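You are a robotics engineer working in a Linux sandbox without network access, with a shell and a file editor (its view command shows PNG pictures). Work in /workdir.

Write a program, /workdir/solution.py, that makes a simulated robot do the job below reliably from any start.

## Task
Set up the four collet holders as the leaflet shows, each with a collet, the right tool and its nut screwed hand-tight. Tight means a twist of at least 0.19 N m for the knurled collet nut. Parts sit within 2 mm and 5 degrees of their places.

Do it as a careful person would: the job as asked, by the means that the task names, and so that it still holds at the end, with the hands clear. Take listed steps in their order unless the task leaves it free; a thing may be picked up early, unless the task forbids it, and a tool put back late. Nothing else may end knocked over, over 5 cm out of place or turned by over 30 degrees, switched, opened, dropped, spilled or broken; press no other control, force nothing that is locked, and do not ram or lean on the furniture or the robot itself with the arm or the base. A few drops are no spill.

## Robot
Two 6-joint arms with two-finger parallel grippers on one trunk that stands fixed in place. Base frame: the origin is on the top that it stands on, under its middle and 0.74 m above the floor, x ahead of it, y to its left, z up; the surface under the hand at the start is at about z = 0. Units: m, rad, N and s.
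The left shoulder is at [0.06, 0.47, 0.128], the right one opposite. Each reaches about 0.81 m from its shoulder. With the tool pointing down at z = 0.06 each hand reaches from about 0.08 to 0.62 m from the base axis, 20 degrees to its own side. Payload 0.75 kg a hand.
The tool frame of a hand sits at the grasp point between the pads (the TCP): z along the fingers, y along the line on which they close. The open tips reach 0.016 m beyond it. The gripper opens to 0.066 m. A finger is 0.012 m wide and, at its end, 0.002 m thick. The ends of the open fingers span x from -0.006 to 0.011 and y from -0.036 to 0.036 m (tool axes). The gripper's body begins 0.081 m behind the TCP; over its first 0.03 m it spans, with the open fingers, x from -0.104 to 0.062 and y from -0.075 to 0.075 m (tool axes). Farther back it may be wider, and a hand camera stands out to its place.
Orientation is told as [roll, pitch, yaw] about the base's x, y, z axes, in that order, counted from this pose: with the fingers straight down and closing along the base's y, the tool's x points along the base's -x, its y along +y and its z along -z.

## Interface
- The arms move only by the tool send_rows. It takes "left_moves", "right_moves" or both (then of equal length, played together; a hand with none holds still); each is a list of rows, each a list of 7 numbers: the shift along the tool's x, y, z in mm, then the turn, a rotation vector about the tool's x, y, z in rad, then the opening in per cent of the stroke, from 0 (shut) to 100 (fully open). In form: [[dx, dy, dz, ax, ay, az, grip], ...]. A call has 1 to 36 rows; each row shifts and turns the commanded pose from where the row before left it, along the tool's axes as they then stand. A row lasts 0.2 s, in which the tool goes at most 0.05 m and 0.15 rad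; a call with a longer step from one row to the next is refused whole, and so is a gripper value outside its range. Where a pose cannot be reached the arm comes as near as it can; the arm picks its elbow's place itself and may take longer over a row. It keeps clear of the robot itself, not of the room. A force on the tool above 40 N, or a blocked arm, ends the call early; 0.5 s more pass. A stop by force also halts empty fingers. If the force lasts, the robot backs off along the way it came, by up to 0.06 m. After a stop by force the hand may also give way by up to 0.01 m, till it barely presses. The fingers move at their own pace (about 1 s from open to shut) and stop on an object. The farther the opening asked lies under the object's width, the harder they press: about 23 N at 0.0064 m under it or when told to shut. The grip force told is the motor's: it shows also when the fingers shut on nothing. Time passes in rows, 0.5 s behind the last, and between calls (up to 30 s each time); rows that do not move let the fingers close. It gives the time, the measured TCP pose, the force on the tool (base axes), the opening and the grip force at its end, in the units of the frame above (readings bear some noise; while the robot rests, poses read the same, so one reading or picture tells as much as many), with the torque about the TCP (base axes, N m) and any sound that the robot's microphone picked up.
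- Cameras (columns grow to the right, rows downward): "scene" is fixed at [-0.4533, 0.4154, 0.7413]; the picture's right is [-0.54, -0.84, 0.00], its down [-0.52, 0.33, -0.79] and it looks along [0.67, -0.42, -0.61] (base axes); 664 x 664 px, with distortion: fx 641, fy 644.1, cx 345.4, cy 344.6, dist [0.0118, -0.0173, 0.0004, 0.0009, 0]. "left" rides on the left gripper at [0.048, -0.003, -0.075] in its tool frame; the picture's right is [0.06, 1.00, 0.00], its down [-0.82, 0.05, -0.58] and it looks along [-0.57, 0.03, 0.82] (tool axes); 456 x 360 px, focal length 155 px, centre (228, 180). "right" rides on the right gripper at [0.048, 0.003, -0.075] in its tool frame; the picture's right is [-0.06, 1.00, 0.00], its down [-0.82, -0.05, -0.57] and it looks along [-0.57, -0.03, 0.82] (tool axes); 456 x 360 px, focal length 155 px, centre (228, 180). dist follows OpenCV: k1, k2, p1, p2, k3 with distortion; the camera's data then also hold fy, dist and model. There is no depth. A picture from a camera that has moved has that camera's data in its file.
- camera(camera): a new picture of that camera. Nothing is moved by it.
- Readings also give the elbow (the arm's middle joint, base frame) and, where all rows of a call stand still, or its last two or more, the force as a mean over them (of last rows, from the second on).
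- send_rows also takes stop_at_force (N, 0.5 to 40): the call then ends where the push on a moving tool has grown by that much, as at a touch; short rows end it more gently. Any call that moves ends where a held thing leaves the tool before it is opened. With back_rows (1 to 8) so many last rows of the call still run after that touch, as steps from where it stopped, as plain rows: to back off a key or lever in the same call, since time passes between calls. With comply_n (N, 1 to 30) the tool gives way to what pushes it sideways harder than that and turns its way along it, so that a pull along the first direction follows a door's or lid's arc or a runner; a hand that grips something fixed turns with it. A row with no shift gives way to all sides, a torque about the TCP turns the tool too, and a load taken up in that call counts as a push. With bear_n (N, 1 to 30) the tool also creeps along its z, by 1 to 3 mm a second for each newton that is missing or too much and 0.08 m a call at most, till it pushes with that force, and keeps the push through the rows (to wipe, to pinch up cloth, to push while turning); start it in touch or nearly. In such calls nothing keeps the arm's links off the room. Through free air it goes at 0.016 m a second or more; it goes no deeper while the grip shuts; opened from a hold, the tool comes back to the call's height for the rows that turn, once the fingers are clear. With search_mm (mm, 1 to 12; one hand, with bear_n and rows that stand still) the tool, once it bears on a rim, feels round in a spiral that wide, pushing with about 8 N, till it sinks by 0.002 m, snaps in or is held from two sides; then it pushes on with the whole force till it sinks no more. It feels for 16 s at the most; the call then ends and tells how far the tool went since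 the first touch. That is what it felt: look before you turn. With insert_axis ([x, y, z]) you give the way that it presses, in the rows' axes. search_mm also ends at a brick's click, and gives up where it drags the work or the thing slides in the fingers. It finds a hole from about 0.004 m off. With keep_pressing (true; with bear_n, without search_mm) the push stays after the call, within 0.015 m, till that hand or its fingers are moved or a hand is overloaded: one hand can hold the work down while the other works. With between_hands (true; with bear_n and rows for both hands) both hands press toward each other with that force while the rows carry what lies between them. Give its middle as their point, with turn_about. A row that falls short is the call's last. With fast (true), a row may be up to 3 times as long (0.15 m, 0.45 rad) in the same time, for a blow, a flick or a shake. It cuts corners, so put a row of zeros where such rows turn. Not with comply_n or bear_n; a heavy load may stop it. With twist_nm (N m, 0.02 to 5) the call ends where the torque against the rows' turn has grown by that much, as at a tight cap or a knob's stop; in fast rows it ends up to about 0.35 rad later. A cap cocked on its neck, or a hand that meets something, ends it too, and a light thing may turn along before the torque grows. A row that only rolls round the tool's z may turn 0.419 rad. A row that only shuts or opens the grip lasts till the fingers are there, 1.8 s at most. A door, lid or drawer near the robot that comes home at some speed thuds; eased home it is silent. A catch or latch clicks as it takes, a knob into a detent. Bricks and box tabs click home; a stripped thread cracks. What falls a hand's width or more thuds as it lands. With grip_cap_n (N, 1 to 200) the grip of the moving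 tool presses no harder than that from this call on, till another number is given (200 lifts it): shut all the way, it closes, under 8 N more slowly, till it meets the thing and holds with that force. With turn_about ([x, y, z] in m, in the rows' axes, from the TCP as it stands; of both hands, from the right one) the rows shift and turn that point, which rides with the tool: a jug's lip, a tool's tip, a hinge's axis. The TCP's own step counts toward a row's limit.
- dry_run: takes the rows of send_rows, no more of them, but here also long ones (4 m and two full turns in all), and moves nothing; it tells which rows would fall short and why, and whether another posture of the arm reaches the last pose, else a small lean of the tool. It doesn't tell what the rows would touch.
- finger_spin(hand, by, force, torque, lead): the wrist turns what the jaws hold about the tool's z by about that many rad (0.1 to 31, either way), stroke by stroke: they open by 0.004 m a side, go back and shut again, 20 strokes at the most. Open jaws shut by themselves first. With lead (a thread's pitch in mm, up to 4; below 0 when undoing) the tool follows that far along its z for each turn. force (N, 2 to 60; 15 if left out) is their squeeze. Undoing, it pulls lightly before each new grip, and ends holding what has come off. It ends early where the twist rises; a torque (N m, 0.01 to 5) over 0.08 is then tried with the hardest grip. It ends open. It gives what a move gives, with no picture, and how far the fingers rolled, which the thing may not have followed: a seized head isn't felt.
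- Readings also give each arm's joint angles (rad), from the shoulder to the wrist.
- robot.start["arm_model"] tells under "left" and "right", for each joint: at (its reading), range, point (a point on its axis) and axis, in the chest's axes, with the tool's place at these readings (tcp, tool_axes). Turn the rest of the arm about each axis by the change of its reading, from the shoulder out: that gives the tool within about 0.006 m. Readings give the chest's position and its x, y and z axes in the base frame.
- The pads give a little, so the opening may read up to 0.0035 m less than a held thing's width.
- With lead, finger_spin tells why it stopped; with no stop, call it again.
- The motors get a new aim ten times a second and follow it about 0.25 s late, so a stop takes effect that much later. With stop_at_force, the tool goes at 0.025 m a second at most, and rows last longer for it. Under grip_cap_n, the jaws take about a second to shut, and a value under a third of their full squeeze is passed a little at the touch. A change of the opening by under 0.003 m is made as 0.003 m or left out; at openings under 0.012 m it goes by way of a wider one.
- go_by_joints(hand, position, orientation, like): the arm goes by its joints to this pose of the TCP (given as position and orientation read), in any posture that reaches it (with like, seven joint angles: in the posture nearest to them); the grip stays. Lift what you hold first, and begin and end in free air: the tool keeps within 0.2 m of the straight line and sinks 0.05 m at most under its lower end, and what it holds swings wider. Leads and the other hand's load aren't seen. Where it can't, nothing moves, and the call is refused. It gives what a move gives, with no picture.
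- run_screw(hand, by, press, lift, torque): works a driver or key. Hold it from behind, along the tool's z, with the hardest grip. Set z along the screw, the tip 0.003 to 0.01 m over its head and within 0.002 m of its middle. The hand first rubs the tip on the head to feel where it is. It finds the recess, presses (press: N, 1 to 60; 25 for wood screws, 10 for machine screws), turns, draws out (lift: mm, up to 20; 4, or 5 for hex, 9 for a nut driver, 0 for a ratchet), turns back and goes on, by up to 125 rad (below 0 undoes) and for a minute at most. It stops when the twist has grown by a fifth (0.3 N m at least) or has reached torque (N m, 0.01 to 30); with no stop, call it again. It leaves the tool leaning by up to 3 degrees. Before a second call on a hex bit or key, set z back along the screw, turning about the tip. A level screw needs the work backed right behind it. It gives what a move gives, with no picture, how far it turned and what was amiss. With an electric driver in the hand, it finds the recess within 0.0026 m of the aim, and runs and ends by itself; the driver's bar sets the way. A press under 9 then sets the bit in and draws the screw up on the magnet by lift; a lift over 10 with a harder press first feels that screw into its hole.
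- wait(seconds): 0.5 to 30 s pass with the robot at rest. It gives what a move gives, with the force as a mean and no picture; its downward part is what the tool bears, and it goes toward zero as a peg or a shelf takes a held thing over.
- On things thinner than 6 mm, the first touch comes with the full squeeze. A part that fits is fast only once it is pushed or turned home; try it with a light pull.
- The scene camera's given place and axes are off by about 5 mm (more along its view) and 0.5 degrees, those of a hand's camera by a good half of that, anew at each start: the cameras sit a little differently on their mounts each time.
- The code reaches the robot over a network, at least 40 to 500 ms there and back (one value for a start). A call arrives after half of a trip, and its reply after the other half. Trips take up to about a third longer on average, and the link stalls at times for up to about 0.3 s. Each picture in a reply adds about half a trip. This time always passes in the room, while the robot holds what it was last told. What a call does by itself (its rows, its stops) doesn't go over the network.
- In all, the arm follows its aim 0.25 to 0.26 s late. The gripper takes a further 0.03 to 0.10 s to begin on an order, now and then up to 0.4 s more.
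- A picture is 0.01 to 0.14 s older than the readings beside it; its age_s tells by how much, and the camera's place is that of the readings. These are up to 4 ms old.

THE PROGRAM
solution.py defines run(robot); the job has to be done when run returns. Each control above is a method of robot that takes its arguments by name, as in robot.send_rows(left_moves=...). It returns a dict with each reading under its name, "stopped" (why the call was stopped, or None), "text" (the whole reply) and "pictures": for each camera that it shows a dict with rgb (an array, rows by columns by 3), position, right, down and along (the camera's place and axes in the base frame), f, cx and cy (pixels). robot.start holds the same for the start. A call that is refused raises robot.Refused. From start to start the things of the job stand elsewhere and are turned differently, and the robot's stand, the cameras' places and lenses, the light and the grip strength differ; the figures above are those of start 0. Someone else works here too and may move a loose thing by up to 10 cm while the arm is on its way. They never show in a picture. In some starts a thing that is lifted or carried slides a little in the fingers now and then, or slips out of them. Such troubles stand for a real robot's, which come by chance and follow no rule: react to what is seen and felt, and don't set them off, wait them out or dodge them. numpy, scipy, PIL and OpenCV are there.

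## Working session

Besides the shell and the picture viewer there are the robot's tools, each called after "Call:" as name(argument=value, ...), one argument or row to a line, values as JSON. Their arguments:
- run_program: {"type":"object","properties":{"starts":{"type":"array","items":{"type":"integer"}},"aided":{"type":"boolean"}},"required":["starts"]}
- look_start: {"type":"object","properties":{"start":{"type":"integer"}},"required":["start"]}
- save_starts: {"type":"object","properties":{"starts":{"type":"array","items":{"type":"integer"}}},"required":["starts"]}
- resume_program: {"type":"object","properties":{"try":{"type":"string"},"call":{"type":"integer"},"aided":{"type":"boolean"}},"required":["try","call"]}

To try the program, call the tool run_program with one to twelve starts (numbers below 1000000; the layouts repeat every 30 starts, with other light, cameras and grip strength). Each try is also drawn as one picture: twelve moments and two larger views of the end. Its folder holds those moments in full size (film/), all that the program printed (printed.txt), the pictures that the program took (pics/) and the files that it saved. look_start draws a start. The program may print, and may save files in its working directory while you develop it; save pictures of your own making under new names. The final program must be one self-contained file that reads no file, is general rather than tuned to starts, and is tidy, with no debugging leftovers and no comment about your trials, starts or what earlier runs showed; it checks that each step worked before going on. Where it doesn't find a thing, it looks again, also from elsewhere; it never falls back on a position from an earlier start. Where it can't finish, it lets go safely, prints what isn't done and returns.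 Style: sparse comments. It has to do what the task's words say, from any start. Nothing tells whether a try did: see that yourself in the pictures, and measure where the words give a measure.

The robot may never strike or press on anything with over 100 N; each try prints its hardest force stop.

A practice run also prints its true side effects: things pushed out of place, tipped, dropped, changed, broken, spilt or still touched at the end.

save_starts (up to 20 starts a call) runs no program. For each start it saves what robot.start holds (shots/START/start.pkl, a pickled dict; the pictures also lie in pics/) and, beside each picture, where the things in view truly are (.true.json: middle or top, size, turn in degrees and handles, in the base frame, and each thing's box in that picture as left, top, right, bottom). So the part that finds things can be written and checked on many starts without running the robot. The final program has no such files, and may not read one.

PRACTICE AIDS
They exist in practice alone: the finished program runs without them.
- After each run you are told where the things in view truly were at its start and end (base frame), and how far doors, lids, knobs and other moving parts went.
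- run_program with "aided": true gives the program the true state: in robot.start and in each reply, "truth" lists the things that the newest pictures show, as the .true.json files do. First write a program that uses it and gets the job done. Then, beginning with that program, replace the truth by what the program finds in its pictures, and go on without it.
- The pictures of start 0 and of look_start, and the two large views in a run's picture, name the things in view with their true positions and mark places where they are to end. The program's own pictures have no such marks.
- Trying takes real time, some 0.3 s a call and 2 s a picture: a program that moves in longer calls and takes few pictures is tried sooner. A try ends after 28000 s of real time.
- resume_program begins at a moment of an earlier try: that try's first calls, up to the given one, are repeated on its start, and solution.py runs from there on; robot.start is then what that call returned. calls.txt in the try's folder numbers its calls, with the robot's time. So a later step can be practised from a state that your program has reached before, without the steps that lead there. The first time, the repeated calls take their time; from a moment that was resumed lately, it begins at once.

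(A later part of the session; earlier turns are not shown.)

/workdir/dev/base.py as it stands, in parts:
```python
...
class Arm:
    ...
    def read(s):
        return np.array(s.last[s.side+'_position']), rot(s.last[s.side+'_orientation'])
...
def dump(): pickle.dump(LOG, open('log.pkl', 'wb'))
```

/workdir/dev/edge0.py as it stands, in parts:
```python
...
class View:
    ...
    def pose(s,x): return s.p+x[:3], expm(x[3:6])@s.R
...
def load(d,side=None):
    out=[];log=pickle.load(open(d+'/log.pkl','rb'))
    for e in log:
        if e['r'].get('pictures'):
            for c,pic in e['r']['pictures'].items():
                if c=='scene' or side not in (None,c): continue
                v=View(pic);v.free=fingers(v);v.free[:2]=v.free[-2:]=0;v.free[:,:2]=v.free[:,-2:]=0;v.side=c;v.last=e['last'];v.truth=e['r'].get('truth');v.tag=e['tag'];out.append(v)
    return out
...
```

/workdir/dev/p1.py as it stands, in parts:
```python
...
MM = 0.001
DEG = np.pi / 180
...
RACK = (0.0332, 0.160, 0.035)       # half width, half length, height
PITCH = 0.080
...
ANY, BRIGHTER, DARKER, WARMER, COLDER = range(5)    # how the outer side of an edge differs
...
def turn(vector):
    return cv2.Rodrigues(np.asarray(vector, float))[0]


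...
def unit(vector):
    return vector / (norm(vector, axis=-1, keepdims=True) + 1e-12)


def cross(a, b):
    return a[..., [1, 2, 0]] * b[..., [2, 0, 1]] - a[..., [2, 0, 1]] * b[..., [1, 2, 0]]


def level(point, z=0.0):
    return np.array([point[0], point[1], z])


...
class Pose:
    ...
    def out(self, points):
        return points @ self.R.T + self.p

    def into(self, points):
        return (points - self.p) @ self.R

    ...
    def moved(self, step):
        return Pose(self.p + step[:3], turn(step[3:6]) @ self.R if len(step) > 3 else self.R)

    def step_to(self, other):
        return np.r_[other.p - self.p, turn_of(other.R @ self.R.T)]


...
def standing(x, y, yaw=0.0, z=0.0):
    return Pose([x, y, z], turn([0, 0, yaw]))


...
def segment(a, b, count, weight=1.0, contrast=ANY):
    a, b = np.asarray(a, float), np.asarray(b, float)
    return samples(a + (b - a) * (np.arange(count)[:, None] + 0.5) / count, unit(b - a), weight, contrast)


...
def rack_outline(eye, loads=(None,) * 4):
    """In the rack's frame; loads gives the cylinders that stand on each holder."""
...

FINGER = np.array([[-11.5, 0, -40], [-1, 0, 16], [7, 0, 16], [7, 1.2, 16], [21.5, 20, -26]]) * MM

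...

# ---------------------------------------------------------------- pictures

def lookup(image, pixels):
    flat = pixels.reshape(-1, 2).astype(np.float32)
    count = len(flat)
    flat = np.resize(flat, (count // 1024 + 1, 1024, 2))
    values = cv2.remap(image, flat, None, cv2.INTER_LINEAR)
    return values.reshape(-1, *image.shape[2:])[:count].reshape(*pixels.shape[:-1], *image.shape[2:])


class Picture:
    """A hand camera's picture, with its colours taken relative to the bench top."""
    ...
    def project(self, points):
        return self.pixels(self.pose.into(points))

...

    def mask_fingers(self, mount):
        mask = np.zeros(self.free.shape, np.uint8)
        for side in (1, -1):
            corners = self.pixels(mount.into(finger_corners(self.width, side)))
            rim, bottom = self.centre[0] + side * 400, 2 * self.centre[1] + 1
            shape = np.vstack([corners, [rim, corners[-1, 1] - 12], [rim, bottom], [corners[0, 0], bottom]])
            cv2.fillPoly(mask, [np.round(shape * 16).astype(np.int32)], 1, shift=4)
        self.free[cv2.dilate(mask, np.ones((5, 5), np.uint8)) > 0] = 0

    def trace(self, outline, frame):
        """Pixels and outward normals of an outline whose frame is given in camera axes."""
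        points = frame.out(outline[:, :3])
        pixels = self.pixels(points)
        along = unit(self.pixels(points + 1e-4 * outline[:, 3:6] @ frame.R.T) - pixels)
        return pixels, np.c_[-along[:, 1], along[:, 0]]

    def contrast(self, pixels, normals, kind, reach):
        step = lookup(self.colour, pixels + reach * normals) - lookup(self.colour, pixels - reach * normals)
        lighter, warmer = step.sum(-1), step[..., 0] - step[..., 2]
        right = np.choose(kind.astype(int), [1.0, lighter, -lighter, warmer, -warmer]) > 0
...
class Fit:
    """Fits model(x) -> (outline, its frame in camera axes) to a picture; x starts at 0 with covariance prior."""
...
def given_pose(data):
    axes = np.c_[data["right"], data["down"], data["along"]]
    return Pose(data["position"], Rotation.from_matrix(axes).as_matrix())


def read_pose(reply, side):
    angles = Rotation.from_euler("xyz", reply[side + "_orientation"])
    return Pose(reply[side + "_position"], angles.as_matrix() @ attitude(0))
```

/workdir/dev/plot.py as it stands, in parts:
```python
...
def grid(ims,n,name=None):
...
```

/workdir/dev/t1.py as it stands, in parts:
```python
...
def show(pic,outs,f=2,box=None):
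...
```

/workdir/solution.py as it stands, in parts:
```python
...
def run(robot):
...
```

View /workdir/v/a.png

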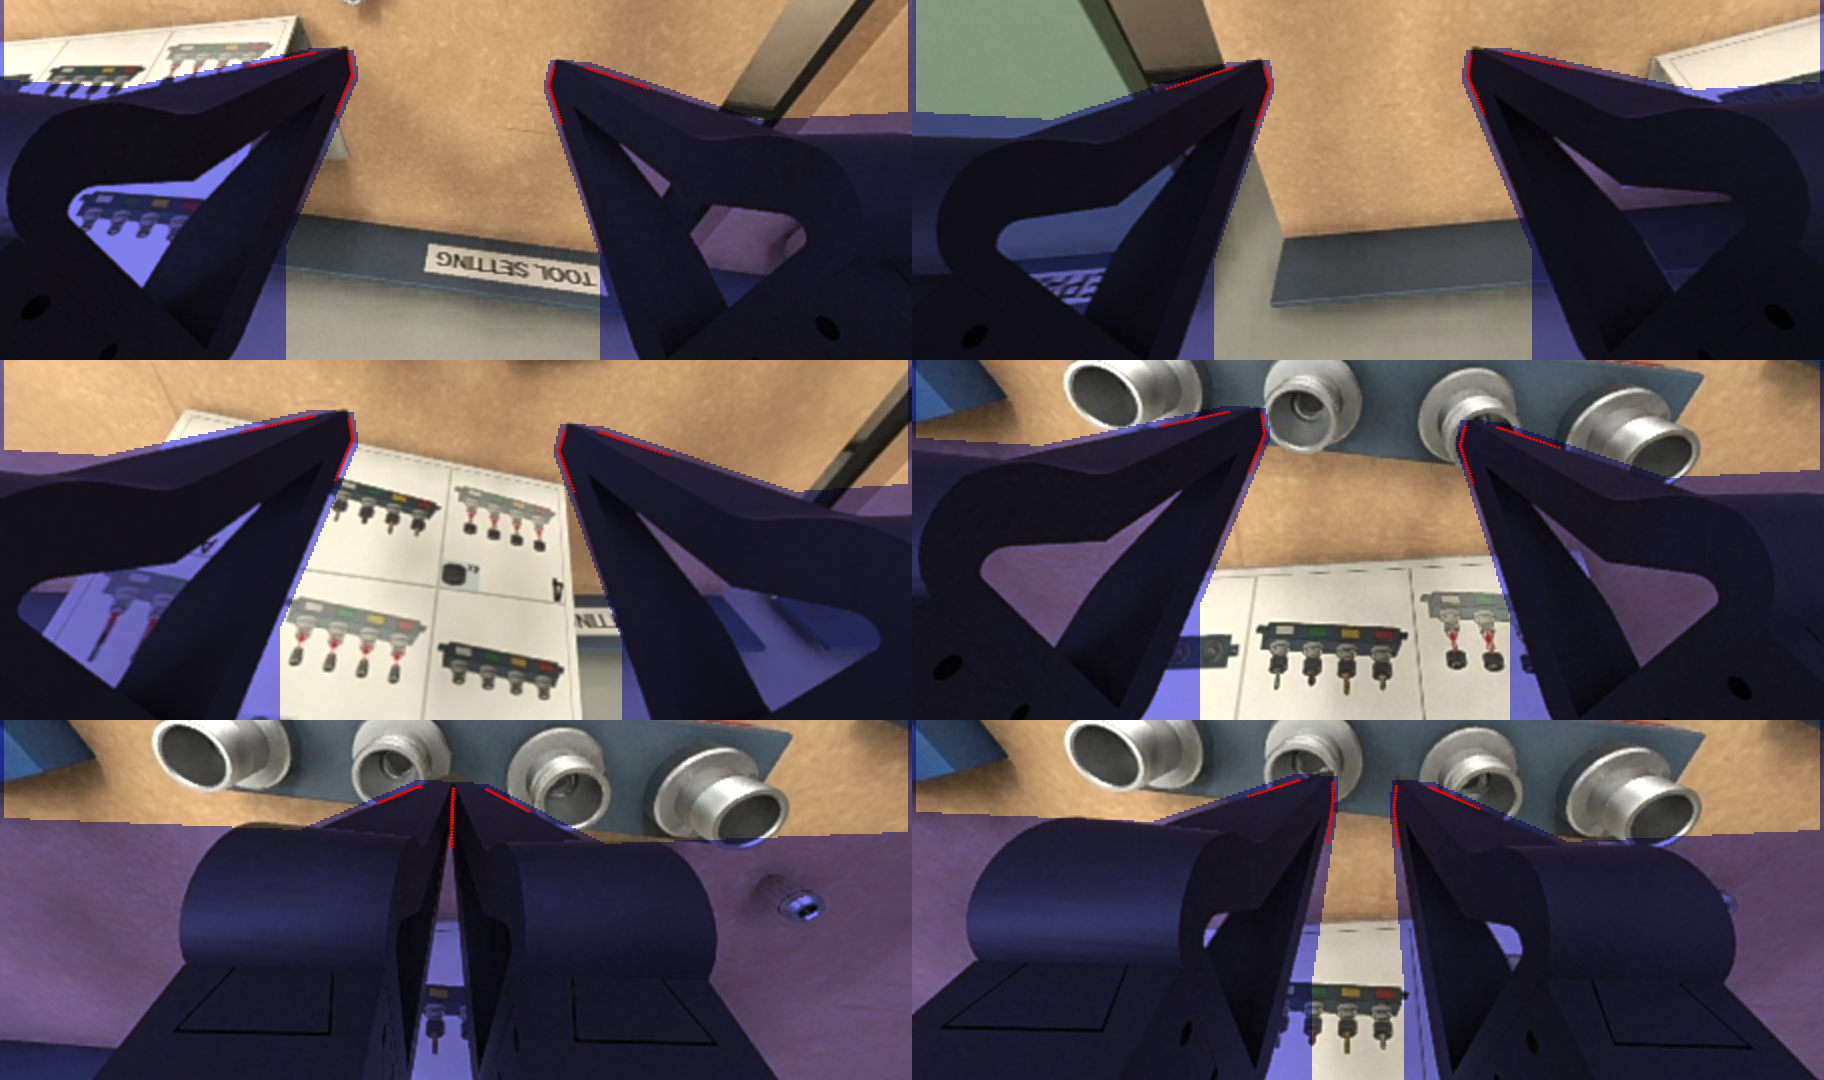

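```bash
cd /workdir && cat dev/an6.py dev/an7.py dev/an5.py; python3 dev/an7.py 2>&1 | tail -30
```

```text
from edge0 import *
ims=[]
for side in ('left','right'):
    A=np.array([cv2.imread(f'shots/{n}/pics/000_{side}.png') for n in range(40)]).astype(np.float32)
    m=np.median(A,0);m=(255*(m/255)**.6).astype(np.uint8)
    ims.append(cv2.resize(m[130:190,150:310],None,fx=6,fy=6,interpolation=cv2.INTER_CUBIC))
    M=[]
    for n in range(40):
        s=pickle.load(open(f'shots/{n}/start.pkl','rb'));v=View(s['pictures'][side]);R=rot(s[side+'_orientation']);p=np.array(s[side+'_position'])
        M.append(np.r_[R.T@(v.p-p)*1000,np.degrees(logm(R.T@v.R)),s[side+'_gripper_width']*1000])
    print(side,np.mean(M,0),np.std(M,0))
for f in ('022','025','027'):
    m=cv2.imread(f'runs/003_start0/pics/{f}_left.png');m=(255*(m/255)**.6).astype(np.uint8)
    ims.append(cv2.resize(m[130:190,150:310],None,fx=6,fy=6,interpolation=cv2.INTER_CUBIC))
for n in (3,7,11):
    m=cv2.imread(f'shots/{n}/pics/000_left.png');m=(255*(m/255)**.6).astype(np.uint8)
    ims.append(cv2.resize(m[130:190,150:310],None,fx=6,fy=6,interpolation=cv2.INTER_CUBIC))
grid(ims,2,'v/a.png')
from edge0 import *
V=load('runs/005_start0','left')
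for v in V[:22:3]:
    l=v.last;R=rot(l['left_orientation']);p=np.array(l['left_position']);print((R.T@(v.p-p)*1000).round(2),np.degrees(logm(R.T@v.R)).round(2))
ims=[]
for side in ('left','right'):
    A=np.array([cv2.imread(f'shots/{n}/pics/000_{side}.png') for n in range(40)]).astype(np.float32)
    m=np.median(A,0);m=(255*(m/255)**.5).astype(np.float32)
    M=[]
    for n in range(40):
        s=pickle.load(open(f'shots/{n}/start.pkl','rb'));v=View(s['pictures'][side]);R=rot(s[side+'_orientation']);p=np.array(s[side+'_position'])
        M.append(np.r_[R.T@(v.p-p),logm(R.T@v.R)])
    print((np.array(M)[:12,:3]*1000).round(1).T)
    M=np.mean(M,0);v.p=M[:3];v.R=expm(M[3:])
    for y in (-.033,.033):
        X,Z=np.meshgrid(np.arange(-40,30,.15),np.arange(-60,25,.15))
        im=samp(m,v.proj(np.dstack([X/1000,0*X+y,Z/1000]))).astype(np.uint8)
        for g in range(-60,30,10):
            k=int((g+60)/.15);cv2.line(im,(0,k),(500,k),(0,0,255) if g==0 else (200,200,0));cv2.putText(im,str(g),(0,k),0,.4,(0,0,255))
            k=int((g+40)/.15);cv2.line(im,(k,0),(k,600),(0,0,255) if g==0 else (200,200,0));cv2.putText(im,str(g),(k,10),0,.4,(0,0,255))
        ims.append(im)
grid(ims,4,'v/a.png')
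from edge0 import *
from scipy.optimize import least_squares
n=int(sys.argv[1])
st=pickle.load(open(f'shots/{n}/start.pkl','rb'))
data=pickle.load(open(f'dev/cal{n}.pkl','rb'))
for side in ('left','right'):
    K=Kin(st,side);D=[d for d in data if d[0]==side and d[5][0]>150 and d[5][1]<.42]
    Q=[K.ik(np.array(d[1][side+'_position']),rot(d[1][side+'_orientation']),np.array(d[1][side+'_joint angles'])[USE]) for d in D]
    def res(x,mode):
        out=[]
        for q,(s,l,p,R,X,_) in zip(Q,D):
            a,B,J,P,A=K.fk(q,True)
            cp,cR=B.T@(p-a),B.T@R
            com=[(P[1]+P[2])/2,(P[2]+P[4])/2,(P[4]+a)/2-.02*B[:,0]]
            m=[.8,.9,.9];first=[1,2,5]
            tau=np.array([sum(A[j]@np.cross(c-P[j],[0,0,-9.8*mm]) for c,mm,f in zip(com,m,first) if f>=j) for j in range(6)])
            dq=x[:6]+(x[12:18]*tau if 'g' in mode else 0)+(x[23:29]*(q-K.at) if 's' in mode else 0)
            a2,B2=K.fk(q+dq)
            if 'b' in mode: a2=a2+x[18:21]
            if 'l' in mode: a2=a2+x[21]*(P[2]-P[1])/.3+x[22]*(P[4]-P[2])/.3
            pp=a2+B2@(cp+x[6:9]);RR=B2@expm(x[9:12])@cR
            out.append(np.r_[(pp-p-X[:3])*1000,np.degrees(logm(RR@(expm(X[3:])@R).T))*3])
        return np.r_[np.ravel(out),x[:6]/.1,x[6:9]/.005,x[9:12]/.01,x[12:18]/.03,x[18:23]/.02,x[23:]/.03]
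    for mode in ('','b','l','gb','s','gs','gbl'):
        r=least_squares(res,np.zeros(29),args=(mode,),loss='soft_l1')
        e=r.fun[:-29].reshape(-1,6)/[1,1,1,3,3,3]
        print(side,mode,'off',np.degrees(r.x[:6]).round(2),'cam',(r.x[6:9]*1000).round(1),np.degrees(r.x[9:12]).round(2),'k',(r.x[12:18]*1000).round(1),'b',(r.x[18:23]*1000).round(1),'s',(r.x[23:]*1000).round(0),'\n      rms',e.std(0).round(2))
[ 47.61  -3.68 -74.33] [-28.11 -26.4   83.66]
[ 47.94  -3.77 -74.32] [-28.12 -26.54  83.67]
[ 47.74  -3.61 -74.15] [-28.09 -26.54  83.61]
[ 48.24  -3.01 -74.14] [-28.08 -26.39  83.65]
[ 47.35  -3.75 -74.23] [-28.18 -26.37  83.56]
[ 47.75  -3.44 -74.63] [-28.07 -26.46  83.6 ]
[ 47.53  -3.48 -74.05] [-28.13 -26.49  83.58]
[ 47.72  -3.62 -74.16] [-28.12 -26.48  83.66]
[[ 48.   47.8  47.   48.5  47.4  47.3  46.9  47.8  47.7  48.1  47.3  47.2]
 [ -3.8  -3.6  -3.3  -2.4  -2.   -2.4  -2.7  -3.8  -2.4  -2.4  -3.1  -3.5]
 [-74.2 -74.4 -74.1 -74.2 -74.1 -74.8 -74.3 -74.1 -74.4 -74.3 -74.3 -74.6]]
[[ 48.   47.9  47.6  47.4  47.1  47.5  47.6  48.   47.4  47.3  47.9  47.9]
 [  3.2   3.3   2.5   3.2   3.    2.5   2.7   2.8   3.1   3.2   2.7   2.8]
 [-75.4 -75.3 -75.5 -75.6 -75.5 -75.3 -75.4 -75.6 -75.4 -75.6 -75.3 -75.3]]
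```

```bash
cd /workdir && cat > dev/t2.py <<'E'
import sys,pickle; sys.path.insert(0,'dev')
from p1 import *
from plot import grid
L=pickle.load(open(f'runs/006_start{sys.argv[1]}/log.pkl','rb'))
ims=[e['r']['pictures'][e['side']]['rgb'][...,::-1] for e in L if e['r'].get('pictures')]
grid(ims,4,'v/b.png')
E
python3 dev/t2.py 84
```

```text
(no output)
```

View /workdir/v/b.png

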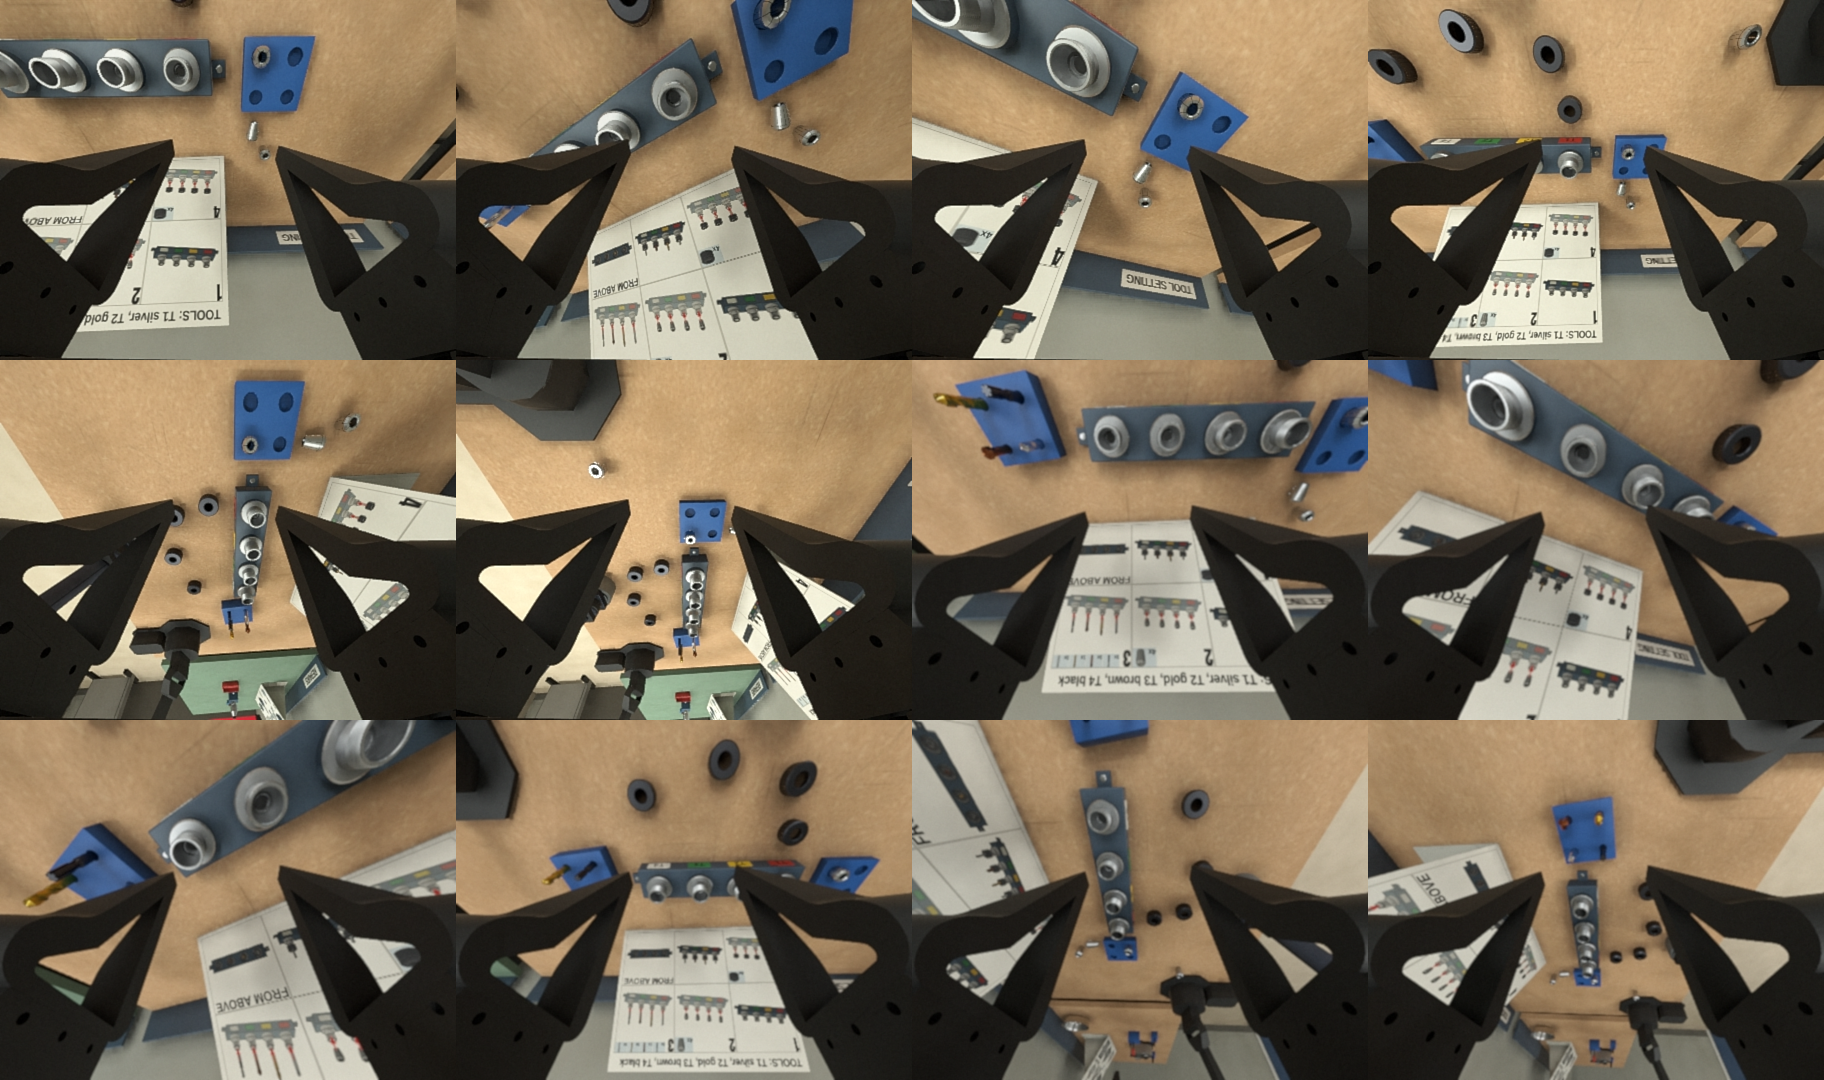

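```bash
cd /workdir && python3 - <<'E'
s=open('dev/p1.py').read()
a=s.index('FINGER = np.array');b=s.index('# ---------------------------------------------------------------- pictures')
s=s[:a]+'''# A finger's inner face (two corners on its far edge, one at the near tip) and its outer edge.
FINGER = np.array([[-9.3, 0, -40], [-0.6, 0, 16], [7, 0, 16], [7, 10.2, 16], [15.6, 28.3, -26]]) * MM


def finger_corners(width, side):
    return (FINGER + [0, width / 2, 0]) * [1, side, 1]


def finger_outline(width):
    lines = []
    for side in (1, -1):
        root, far, near, edge, back = finger_corners(width, side)
        for a, b, count in (((root + 2 * far) / 3, far, 14), (far, near, 8), (edge, (edge + back) / 2, 20)):
            lines.append(segment(*[a, b][::-side], count, 1.0, BRIGHTER))
    return np.vstack(lines)


'''+s[b:]
a=s.index('    def mask_fingers');b=s.index('    def trace(')
s=s[:a]+'''    def mask_fingers(self, mount):
        mask = np.zeros(self.free.shape, np.uint8)
        for side in (1, -1):
            root, far, near, edge, back = self.pixels(mount.into(finger_corners(self.width, side)))
            root = far + 4 * (root - far)
            tip = (near + edge) / 2 - [0, 2]
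            rim = [self.centre[0] + side * 400, back[1] - 14 + side * 400 * mount.R[0, 0]]
            shape = np.array([root, far, near, tip, edge, back, back - [0, 6], rim, [rim[0], root[1]]])
            cv2.fillPoly(mask, [np.round(shape * 16).astype(np.int32)], 1, shift=4)
        self.free[cv2.dilate(mask, np.ones((5, 5), np.uint8)) > 0] = 0

    def top_view(self, image, centre, z, half, gap):
        """The image laid out on a level square: rows run along x, columns along y."""
        steps = np.arange(-half, half + 1) * gap
        points = level(centre, z) + np.stack(np.broadcast_arrays(steps[:, None], steps, 0), -1)
        pixels = self.project(points)
        return lookup(image, pixels), lookup(self.free, pixels) > 0.99, points

'''+s[b:]
open('dev/p1.py','w').write(s)
E
cat > dev/p2.py <<'E'
from p1 import *  #DEV


# ---------------------------------------------------------------- calibration

JOINTS = [0, 1, 3, 4, 5, 6]
# Expected errors of an arm: joint zeros, foot, link lengths, hand's offset and turn, what is left at one place.
ARM_ERRORS = np.r_[np.array([1, 1.5, 1.5, 3, 3, 3]) * DEG, [6 * MM] * 3, [3 * MM] * 2, [2 * MM] * 3, [0.5 * DEG] * 3,
                   [1 * MM] * 3, [0.25 * DEG] * 3]


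def skew(v):
    return np.array([[0, -v[2], v[1]], [v[2], 0, -v[0]], [-v[1], v[0], 0]])


class Chain:
    """An arm's kinematics, as read or with given errors."""

    def __init__(self, start, side):
        model, chest = start["arm_model"][side], np.array(start["chest position"])
        self.zero = np.array(model["at"])[JOINTS]
        self.range = np.array(model["range"])[JOINTS]
        self.points = np.array(model["point"])[JOINTS] + chest
        self.axes = unit(np.array(model["axis"], float)[JOINTS])
        self.tool = Pose(model["tcp"] + chest, Rotation.from_matrix(np.transpose(model["tool_axes"])).as_matrix())

    def forward(self, q, error=np.zeros(len(ARM_ERRORS))):
        """The hand's pose, its slopes by the errors (the first six are also those by the joints), and the joints."""
        link, points, axes = Pose(np.zeros(3), np.eye(3)), np.empty((6, 3)), np.empty((6, 3))
        for i, angle in enumerate(q + error[:6] - self.zero):
            points[i], axes[i] = link.out(self.points[i]), link.R @ self.axes[i]
            R = turn(self.axes[i] * angle)
            link = link @ Pose(self.points[i] - R @ self.points[i], R)
        hand = link @ self.tool
        slopes = np.zeros((6, len(error)))
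        slopes[:, :6] = np.c_[cross(axes, hand.p - points), axes].T
        slopes[:3, 6:9] = np.eye(3)
        slopes[:3, 9:11] = unit(points[[2, 4]] - points[[1, 2]]).T
        slopes[:3, 11:14] = slopes[3:, 14:17] = hand.R
        slopes[:, 17:] = np.eye(6)
        return hand.moved(slopes[:, 6:] @ error[6:]), slopes, points

    def inverse(self, goal, q, error=np.zeros(len(ARM_ERRORS))):
        """Joint angles for a pose, or None where it is out of reach."""
        for _ in range(25):
            hand, slopes, _ = self.forward(q, error)
            miss, J = hand.step_to(goal), slopes[:, :6]
            if abs(miss).max() < 2e-6:
                return q
            step = np.linalg.solve(J.T @ J + 1e-6 * np.eye(6), J.T @ miss)
            q = q + step * min(1, 0.5 / abs(step).max())
        return None


class Calibration:
    """Kalman filter over the rack's place and both arms' errors, fed by sightings of the rack."""

    def __init__(self):
        count = len(ARM_ERRORS)
        self.parts = {"left": slice(3, 3 + count), "right": slice(3 + count, 3 + 2 * count)}
        self.x = np.r_[0.3, np.zeros(2 + 2 * count)]
        self.P = np.diag(np.r_[0.3, 0.3, 1.0, ARM_ERRORS, ARM_ERRORS] ** 2)
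        self.seen_from = {}

    def rack(self):
        return standing(*self.x[:3])

    def error(self, side):
        return self.x[self.parts[side]]

    def wander(self, side, hand):
        """Forgets the part of the error that belongs to the place of the last sighting."""
        step = self.seen_from.get(side, hand).step_to(hand)
        kept = np.exp(-0.02 - norm(step[:3]) / 0.15 - norm(step[3:]))
        local = np.arange(-6, 0) + self.parts[side].stop
        self.x[local] *= kept
        self.P[local] *= kept
        self.P[:, local] *= kept
        self.P[local, local] += (1 - kept ** 2) * ARM_ERRORS[-6:] ** 2
        self.seen_from[side] = hand

    def sight(self, side, hand, slopes):
        """How the rack seems to shift and turn, seen from the hand, with each state."""
        lever = np.eye(6)
        lever[:3, 3:] = skew(hand.p - self.rack().p)
        H = np.zeros((6, len(self.x)))
        H[[0, 1, 5], [0, 1, 2]] = 1
        H[:, self.parts[side]] = -lever @ slopes
        return H

    def update(self, H, surprise, noise):
        gain = np.linalg.solve(H @ self.P @ H.T + noise, H @ self.P).T
        self.x = self.x + gain @ surprise
        rest = np.eye(len(self.x)) - gain @ H
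        self.P = rest @ self.P @ rest.T + gain @ noise @ gain.T


# ---------------------------------------------------------------- finding things

def match(image, seen, template):
    """Correlation of a top view with a template whose middle is at each cell."""
    return cv2.filter2D(np.where(seen, image, 0).astype(np.float32), -1, template.astype(np.float32),
                        borderType=cv2.BORDER_CONSTANT)


def guess_rack(picture):
    """The likeliest centre and yaw of the rack: a grey-blue bar with four bright holders on it."""
    gap = 0.004
    steel = (picture.cold > 0.12) & (picture.cold < 0.58)
    bar, seen, points = picture.top_view(steel * 2 - np.float32(1), [0.3, 0], RACK[2], 95, gap)
    shine = picture.top_view(steel * np.clip((picture.light - 0.75) * 4, -1, 1), [0.3, 0], 0.055, 95, gap)[0]
    steps = np.arange(-50, 51) * gap
    cells = np.stack(np.broadcast_arrays(steps[:, None], steps, 0), -1)
    best = (-np.inf, None, None)
    for yaw in np.arange(-36, 37, 3) * DEG:
        x, y = abs(cells @ turn([0, 0, yaw]))[..., :2].transpose(2, 0, 1)
        inside = (x < RACK[0]) & (y < RACK[1])
        around = (x < RACK[0] + 0.025) & (y < RACK[1] + 0.025) & ~inside
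        holders = np.hypot(x, abs(y - PITCH) - PITCH / 2) < 0.022
        score = match(bar, seen, inside - 0.7 * around) + match(shine, seen, 2.0 * holders - 0.8 * inside)
        if score.max() > best[0]:
            best = (score.max(), points.reshape(-1, 3)[score.argmax()], yaw)
    return best[1], best[2]
E
cat > dev/t3.py <<'E'
import sys,pickle,glob,time,copy; sys.path.insert(0,'dev')
from p2 import *
from t1 import show
from plot import grid
def start_of(run):
    n=int(run.split('start')[1]);return pickle.load(open(f'shots/{n%30}/start.pkl','rb'))
def calibrate(run,ims=None,verbose=True):
    st=start_of(run);L=[e for e in pickle.load(open(run+'/log.pkl','rb')) if e['r'].get('pictures')]
    C=Calibration();out=[]
    for side in ('left','right'):
        ch=Chain(st,side);E=[e for e in L if e['side']==side];X=[]
        for e in E:
            d=e['r']['pictures'][side];pic=Picture(d,e['last'][side+'_gripper_width']);m=read_pose(e['last'],side).inverse()@given_pose(d)
            if not X: m0=m
            F=Fit(pic,lambda x:(finger_outline(pic.width),m0.moved(x).inverse()),[.002]*3+[.004]*3,noise=.5);X.append(F.x)
        mount=m0.moved(np.median(X,0))
        if verbose: print(run,side,'mount',np.median(X,0)[:3]*1000,np.std(X,0)[:3]*1000)
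        for k,e in enumerate(E):
            t0=time.time()
            pic=Picture(e['r']['pictures'][side],e['last'][side+'_gripper_width']);pic.mask_fingers(mount)
            q=ch.inverse(read_pose(e['last'],side),np.array(e['last'][side+'_joint angles'])[JOINTS])
            C.wander(side,ch.forward(q)[0])
            def now():
                hand,sl,_=ch.forward(q,C.error(side));pic.pose=hand@mount;return C.sight(side,hand,sl)
            H=now()
            if k==0:
                c,yaw=guess_rack(pic)
                if side=='left': C.x[:3]=c[0],c[1],yaw;H=now()
                v=unit(c-pic.pose.p);S=np.zeros((3,6));S[:2,:3]=np.linalg.svd(v[None])[2][1:];S[2,5]=1
                C.update(S@H,S@np.r_[level(c)-C.rack().p,0,0,yaw-C.x[2]],np.diag([.008,.008,2.5*DEG])**2);H=now()
            rack=C.rack();cam=pic.pose
            def model(x):
                fr=cam.inverse()@rack.moved(x);return rack_outline(fr.inverse().p),fr
            prior=H@C.P@H.T
            F=Fit(pic,model,prior,tries=8 if k==0 else 3)
            if verbose: print('  ',k,'score %.2f seen %3d'%(F.score,F.seen),'x',F.x[:3]*1000,F.x[3:]/DEG,'prior',np.sqrt(np.diag(prior))/([MM]*3+[DEG]*3),'%.2fs'%(time.time()-t0))
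            if ims is not None: ims.append(show(pic,[model(F.x)],1))
            if F.score>.4 and F.seen>60:
                info=F.information+np.eye(6)*1
                C.update(H,F.x+np.linalg.solve(info,np.linalg.solve(prior,F.x)),4*np.linalg.inv(info))
            now();out.append((side,pic,e,ch,q,mount,F.score))
        if verbose: print('  err',C.error(side)[:6]/DEG,C.error(side)[6:14]/MM,C.error(side)[14:17]/DEG)
    if verbose: print('rack',C.x[:2]*1000,C.x[2]/DEG)
    return C,out
if __name__=='__main__':
    ims=[];calibrate(f'runs/006_start{sys.argv[1]}',ims);grid(ims,4,'v/a.png')
E
python3 dev/t3.py 84
```

```text
runs/006_start84 left mount [-1.62  2.28 -1.74] [0.03 0.03 0.09]
   0 score 0.78 seen 382 x [-0.11 -3.74  8.36] [-1.19  3.71  0.53] prior [ 8.02 16.65 21.49  3.46  3.29  2.5 ] 1.64s
   1 score 0.79 seen 215 x [-1.77 -0.2   0.07] [-0.02 -0.49  0.23] prior [4.11 2.39 2.19 0.54 0.6  0.36] 0.53s
   2 score 0.78 seen 166 x [-0.01 -0.81 -0.01] [ 0.08 -0.04 -0.1 ] prior [2.52 2.28 2.09 0.5  0.54 0.35] 0.49s
   3 score 0.75 seen 142 x [-0.01  3.59 -1.6 ] [-0.04  0.15  0.14] prior [2.51 4.26 2.05 0.39 0.41 0.31] 0.50s
   4 score 0.74 seen 434 x [0.74 0.35 0.41] [-0.09 -0.17 -0.16] prior [3.58 3.41 2.91 0.64 0.68 0.31] 0.49s
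   5 score 0.67 seen 417 x [-0.06  0.22  1.06] [-0.03  0.12 -0.14] prior [3.66 2.89 3.28 0.43 0.55 0.29] 0.49s
  err [-0.21  0.15  0.34 -3.48 -1.41 -2.56] [-0.01 -0.    1.21 -0.58 -0.38 -0.55 -0.31 -0.1 ] [ 0.24 -0.11  0.07]
runs/006_start84 right mount [1.08 0.56 2.54] [0.09 0.08 0.12]
   0 score 0.64 seen 479 x [-0.13  2.7   3.17] [ 1.46 -0.78 -0.51] prior [ 7.76  8.3  14.67  1.65  1.98  1.99] 1.64s
   1 score 0.66 seen 368 x [ 1.32 -0.94  0.66] [-0.14 -0.04 -0.13] prior [2.2  2.06 1.76 0.5  0.63 0.34] 0.52s
   2 score 0.62 seen 307 x [-0.24 -0.59 -0.24] [-0.15  0.14  0.02] prior [2.27 2.3  1.62 0.49 0.54 0.33] 0.48s
   3 score 0.63 seen 245 x [-1.81  3.26 -1.27] [0.3  0.15 0.02] prior [2.32 3.53 1.78 0.39 0.4  0.3 ] 0.49s
   4 score 0.61 seen 441 x [ 0.37 -0.25 -0.8 ] [-0.28 -0.16 -0.15] prior [3.37 3.25 1.94 0.59 0.63 0.31] 0.43s
   5 score 0.52 seen 429 x [1.31 0.47 2.31] [ 0.22 -0.24  0.03] prior [3.21 2.53 2.8  0.45 0.53 0.28] 0.44s
  err [ 0.59  0.11 -0.5  -1.55 -0.61 -1.51] [ 1.44  1.25 -0.11  1.36  0.6  -0.34 -0.1   0.01] [-0.17 -0.17 -0.04]
rack [288.73 -47.25] 0.18770372372034905
```

View /workdir/v/a.png

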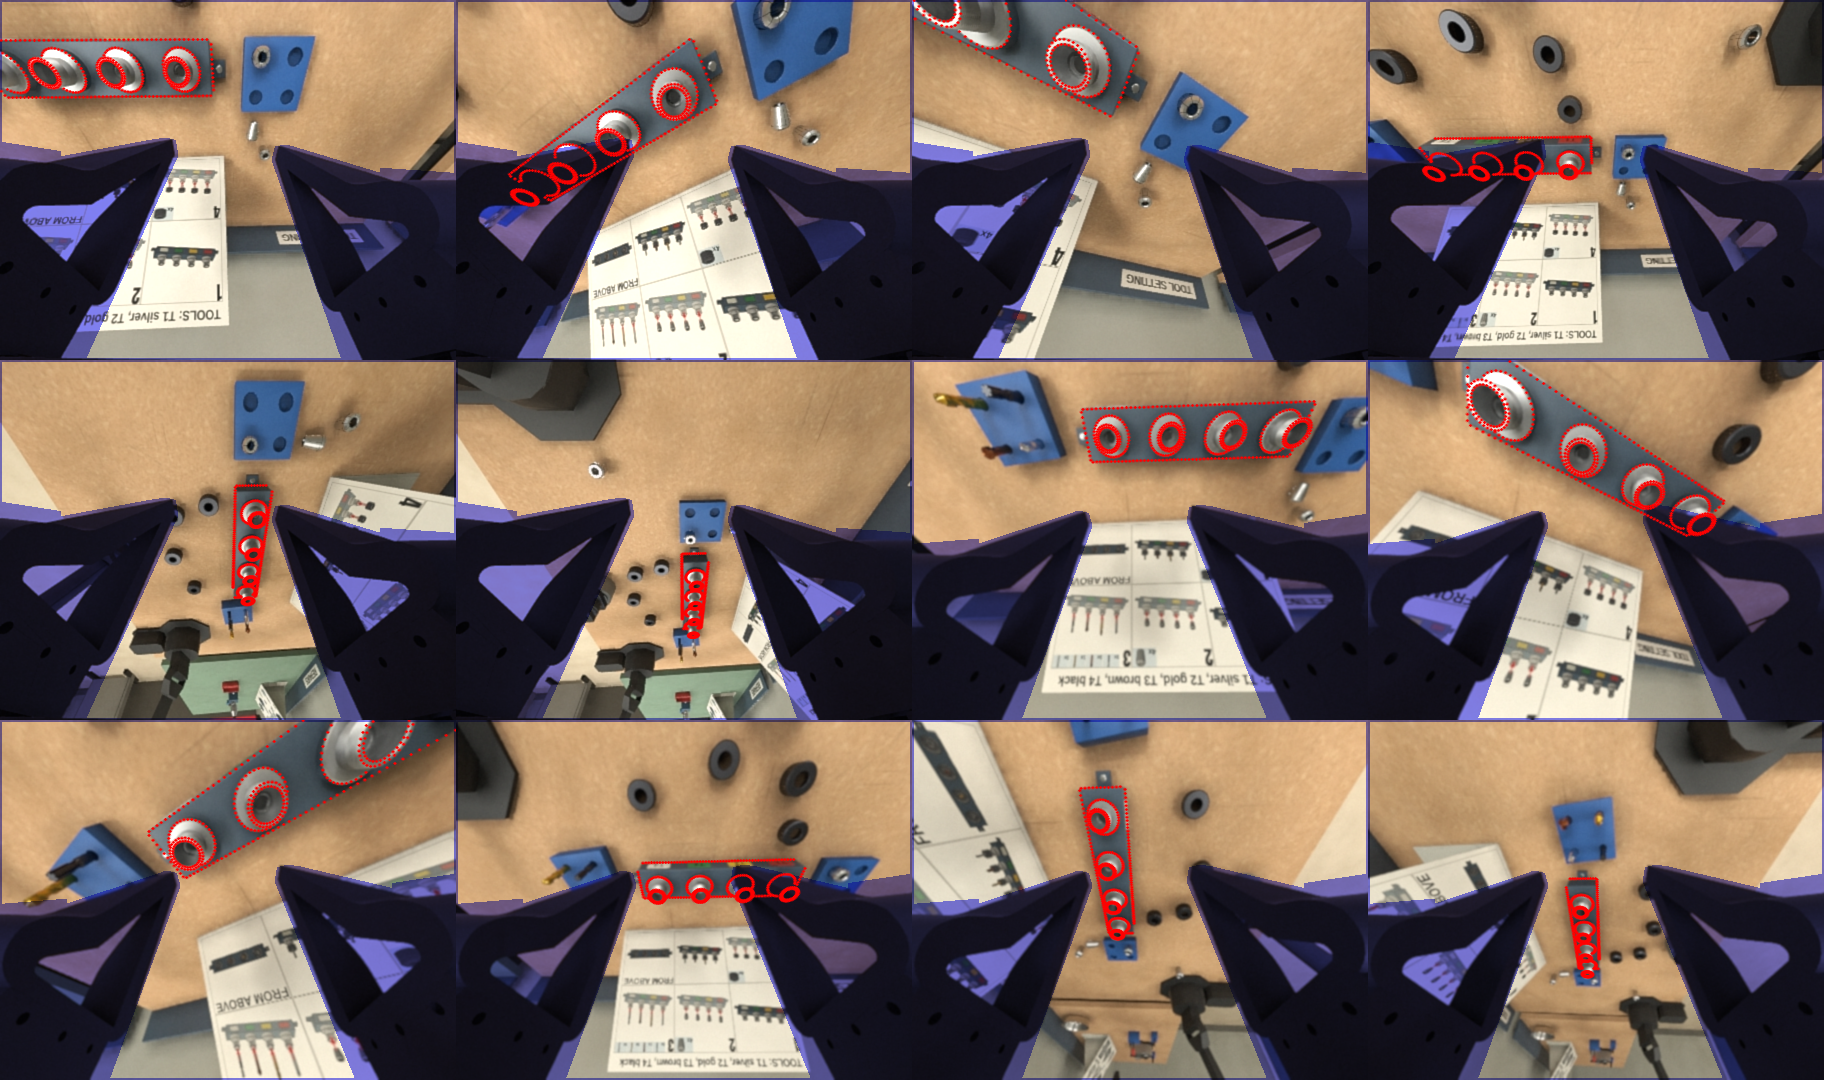

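```bash
cd /workdir && cat > dev/t4.py <<'E'
from t3 import *
for run in sorted(glob.glob('runs/006*')):
    C,out=calibrate(run,None,False)
    print(run,'rack',C.x[:2]*1000,'%.1f'%(C.x[2]/DEG),np.array([o[6] for o in out]))
    print('     ',C.error('left')[:6]/DEG,C.error('left')[6:9]/MM,C.error('right')[:6]/DEG,C.error('right')[6:9]/MM)
    pickle.dump((C,out),open(run+'/cal.pkl','wb'))
E
cd /workdir && OMP_NUM_THREADS=1 python3 dev/t4.py
```

```text
runs/006_start61 rack [240.76   2.61] 0.5 [0.79 0.73 0.65 0.82 0.81 0.76 0.72 0.71 0.67 0.75 0.78 0.73]
      [-0.1  -0.22 -0.04 -1.44 -0.17 -2.39] [-0.03  0.58 -1.22] [-0.16  0.16 -0.23  1.87 -2.42  1.01] [ 0.02 -0.58  0.53]
runs/006_start62 rack [281.06  48.74] -0.1 [0.8  0.78 0.78 0.74 0.85 0.81 0.74 0.75 0.75 0.74 0.72 0.69]
      [ 1.11  0.49 -0.04 -2.92  0.33 -0.54] [-1.48 -2.14  1.42] [ 0.49  0.43  0.17 -2.68  2.35  2.06] [1.48 2.14 2.09]
runs/006_start63 rack [283.54 -51.33] 0.2 [0.8  0.78 0.75 0.78 0.75 0.69 0.63 0.66 0.6  0.62 0.59 0.53]
      [-0.26 -0.11  0.25  0.2   1.52 -0.19] [ 2.92 -0.75 -0.17] [ 1.09  0.15 -0.07 -3.38 -0.73 -1.89] [-2.92  0.75  1.02]
runs/006_start64 rack [281.4   46.28] -0.1 [0.81 0.76 0.76 0.75 0.84 0.78 0.66 0.67 0.69 0.71 0.7  0.64]
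      [-0.41 -0.06 -0.11  2.01  1.51 -2.17] [ 2.32 -0.79 -0.63] [ 0.68  0.44 -0.04 -2.96  0.88  1.43] [-2.31  0.79  0.84]
runs/006_start66 rack [437.34 -25.67] -6.6 [0.12 0.22 0.1  0.13 0.15 0.15 0.24 0.17 0.18 0.2  0.15 0.2 ]
      [ 1.78  1.81 -0.06 16.32 -5.91 -5.51] [-1.81 -6.94 -3.82] [  0.95  -0.5   -2.6    5.8  -12.    -3.51] [ 1.89  7.02 -0.46]
runs/006_start67 rack [342.99 -53.04] -0.1 [0.82 0.81 0.75 0.69 0.77 0.72 0.77 0.74 0.73 0.68 0.73 0.69]
      [ 0.09  0.38  0.12 -0.24 -2.27  3.13] [ 1.82 -1.22  1.01] [ 0.85  0.68 -0.23 -3.76 -2.43  1.93] [-1.83  1.23  1.7 ]
runs/006_start68 rack [325.65   4.2 ] 0.6 [0.84 0.8  0.75 0.7  0.81 0.79 0.75 0.76 0.72 0.76 0.71 0.66]
      [ 0.02  0.21  0.41 -1.06  3.02  0.31] [-1.45  0.99  1.93] [-0.64 -0.12 -0.06  3.83  1.93 -1.82] [ 1.45 -1.    1.63]
runs/006_start70 rack [ 336.36 -102.06] -0.2 [0.81 0.78 0.72 0.68 0.76 0.72 0.75 0.75 0.72 0.75 0.76 0.66]
      [ 0.09 -0.08 -0.05  0.11 -0.55  1.12] [ 0.27 -0.31 -0.41] [ 0.16  0.45 -0.03 -1.18 -0.23  0.11] [-0.27  0.32  1.76]
runs/006_start71 rack [336.57 -57.08] -1.1 [0.75 0.77 0.74 0.64 0.66 0.6  0.77 0.76 0.73 0.76 0.76 0.69]
      [ 0.3  -0.41  0.07  3.01 -4.22  1.7 ] [-2.73  2.84 -0.23] [-1.23  0.    0.65  0.5   1.68 -1.3 ] [ 2.73 -2.83  2.67]
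runs/006_start78 rack [280.49 -50.21] 0.3 [0.81 0.82 0.79 0.72 0.78 0.72 0.72 0.7  0.67 0.73 0.75 0.7 ]
      [-0.23  0.4  -0.01 -0.64  3.21 -3.2 ] [ 2.94 -1.15  0.28] [ 1.13  0.34 -0.03 -2.69 -0.13 -3.6 ] [-2.94  1.14  1.39]
runs/006_start84 rack [288.73 -47.25] 0.2 [0.78 0.79 0.78 0.75 0.74 0.67 0.64 0.66 0.62 0.63 0.61 0.52]
      [ 0.96  0.16  0.5  -3.44 -1.59 -2.71] [-1.45 -1.25  2.03] [ 0.59  0.11 -0.5  -1.55 -0.61 -1.51] [ 1.44  1.25 -0.11]
runs/006_start86 rack [279.44 -48.38] 0.1 [0.77 0.79 0.76 0.75 0.74 0.7  0.76 0.75 0.72 0.73 0.75 0.71]
      [ 0.49 -0.28  0.49 -1.4   0.19  0.31] [-2.59  0.75 -0.57] [-0.7  -0.15  0.12  2.14  2.19 -2.54] [ 2.59 -0.76  1.49]
```

```bash
cd /workdir && python3 dev/t3.py 66 | head -3; python3 - <<'E'
import sys; sys.path.insert(0,'dev')
from t3 import *
ims=[]
for run in ('runs/006_start66','runs/006_start84','runs/006_start70'):
    L=[e for e in pickle.load(open(run+'/log.pkl','rb')) if e['r'].get('pictures')]
    for e in (L[0],L[6]):
        pic=Picture(e['r']['pictures'][e['side']],.066)
        ims+=[e['r']['pictures'][e['side']]['rgb'][:220,:,::-1],cv2.applyColorMap(np.clip(pic.cold[:220]*255,0,255).astype(np.uint8),cv2.COLORMAP_JET)]
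grid(ims,4,'v/a.png')
E
```

```text
runs/006_start66 left mount [-1.4   2.81 -2.17] [0.01 0.04 0.03]
   0 score 0.12 seen 365 x [-58.53  -1.18  29.26] [-0.73 -4.95  0.97] prior [37.41  9.82 26.56  3.46  3.25  2.5 ] 1.46s
   1 score 0.22 seen 112 x [-85.11 -22.58  77.21] [-2.49 -6.97 -0.56] prior [40.24 14.4  26.6   3.53  3.19  2.58] 0.57s
```

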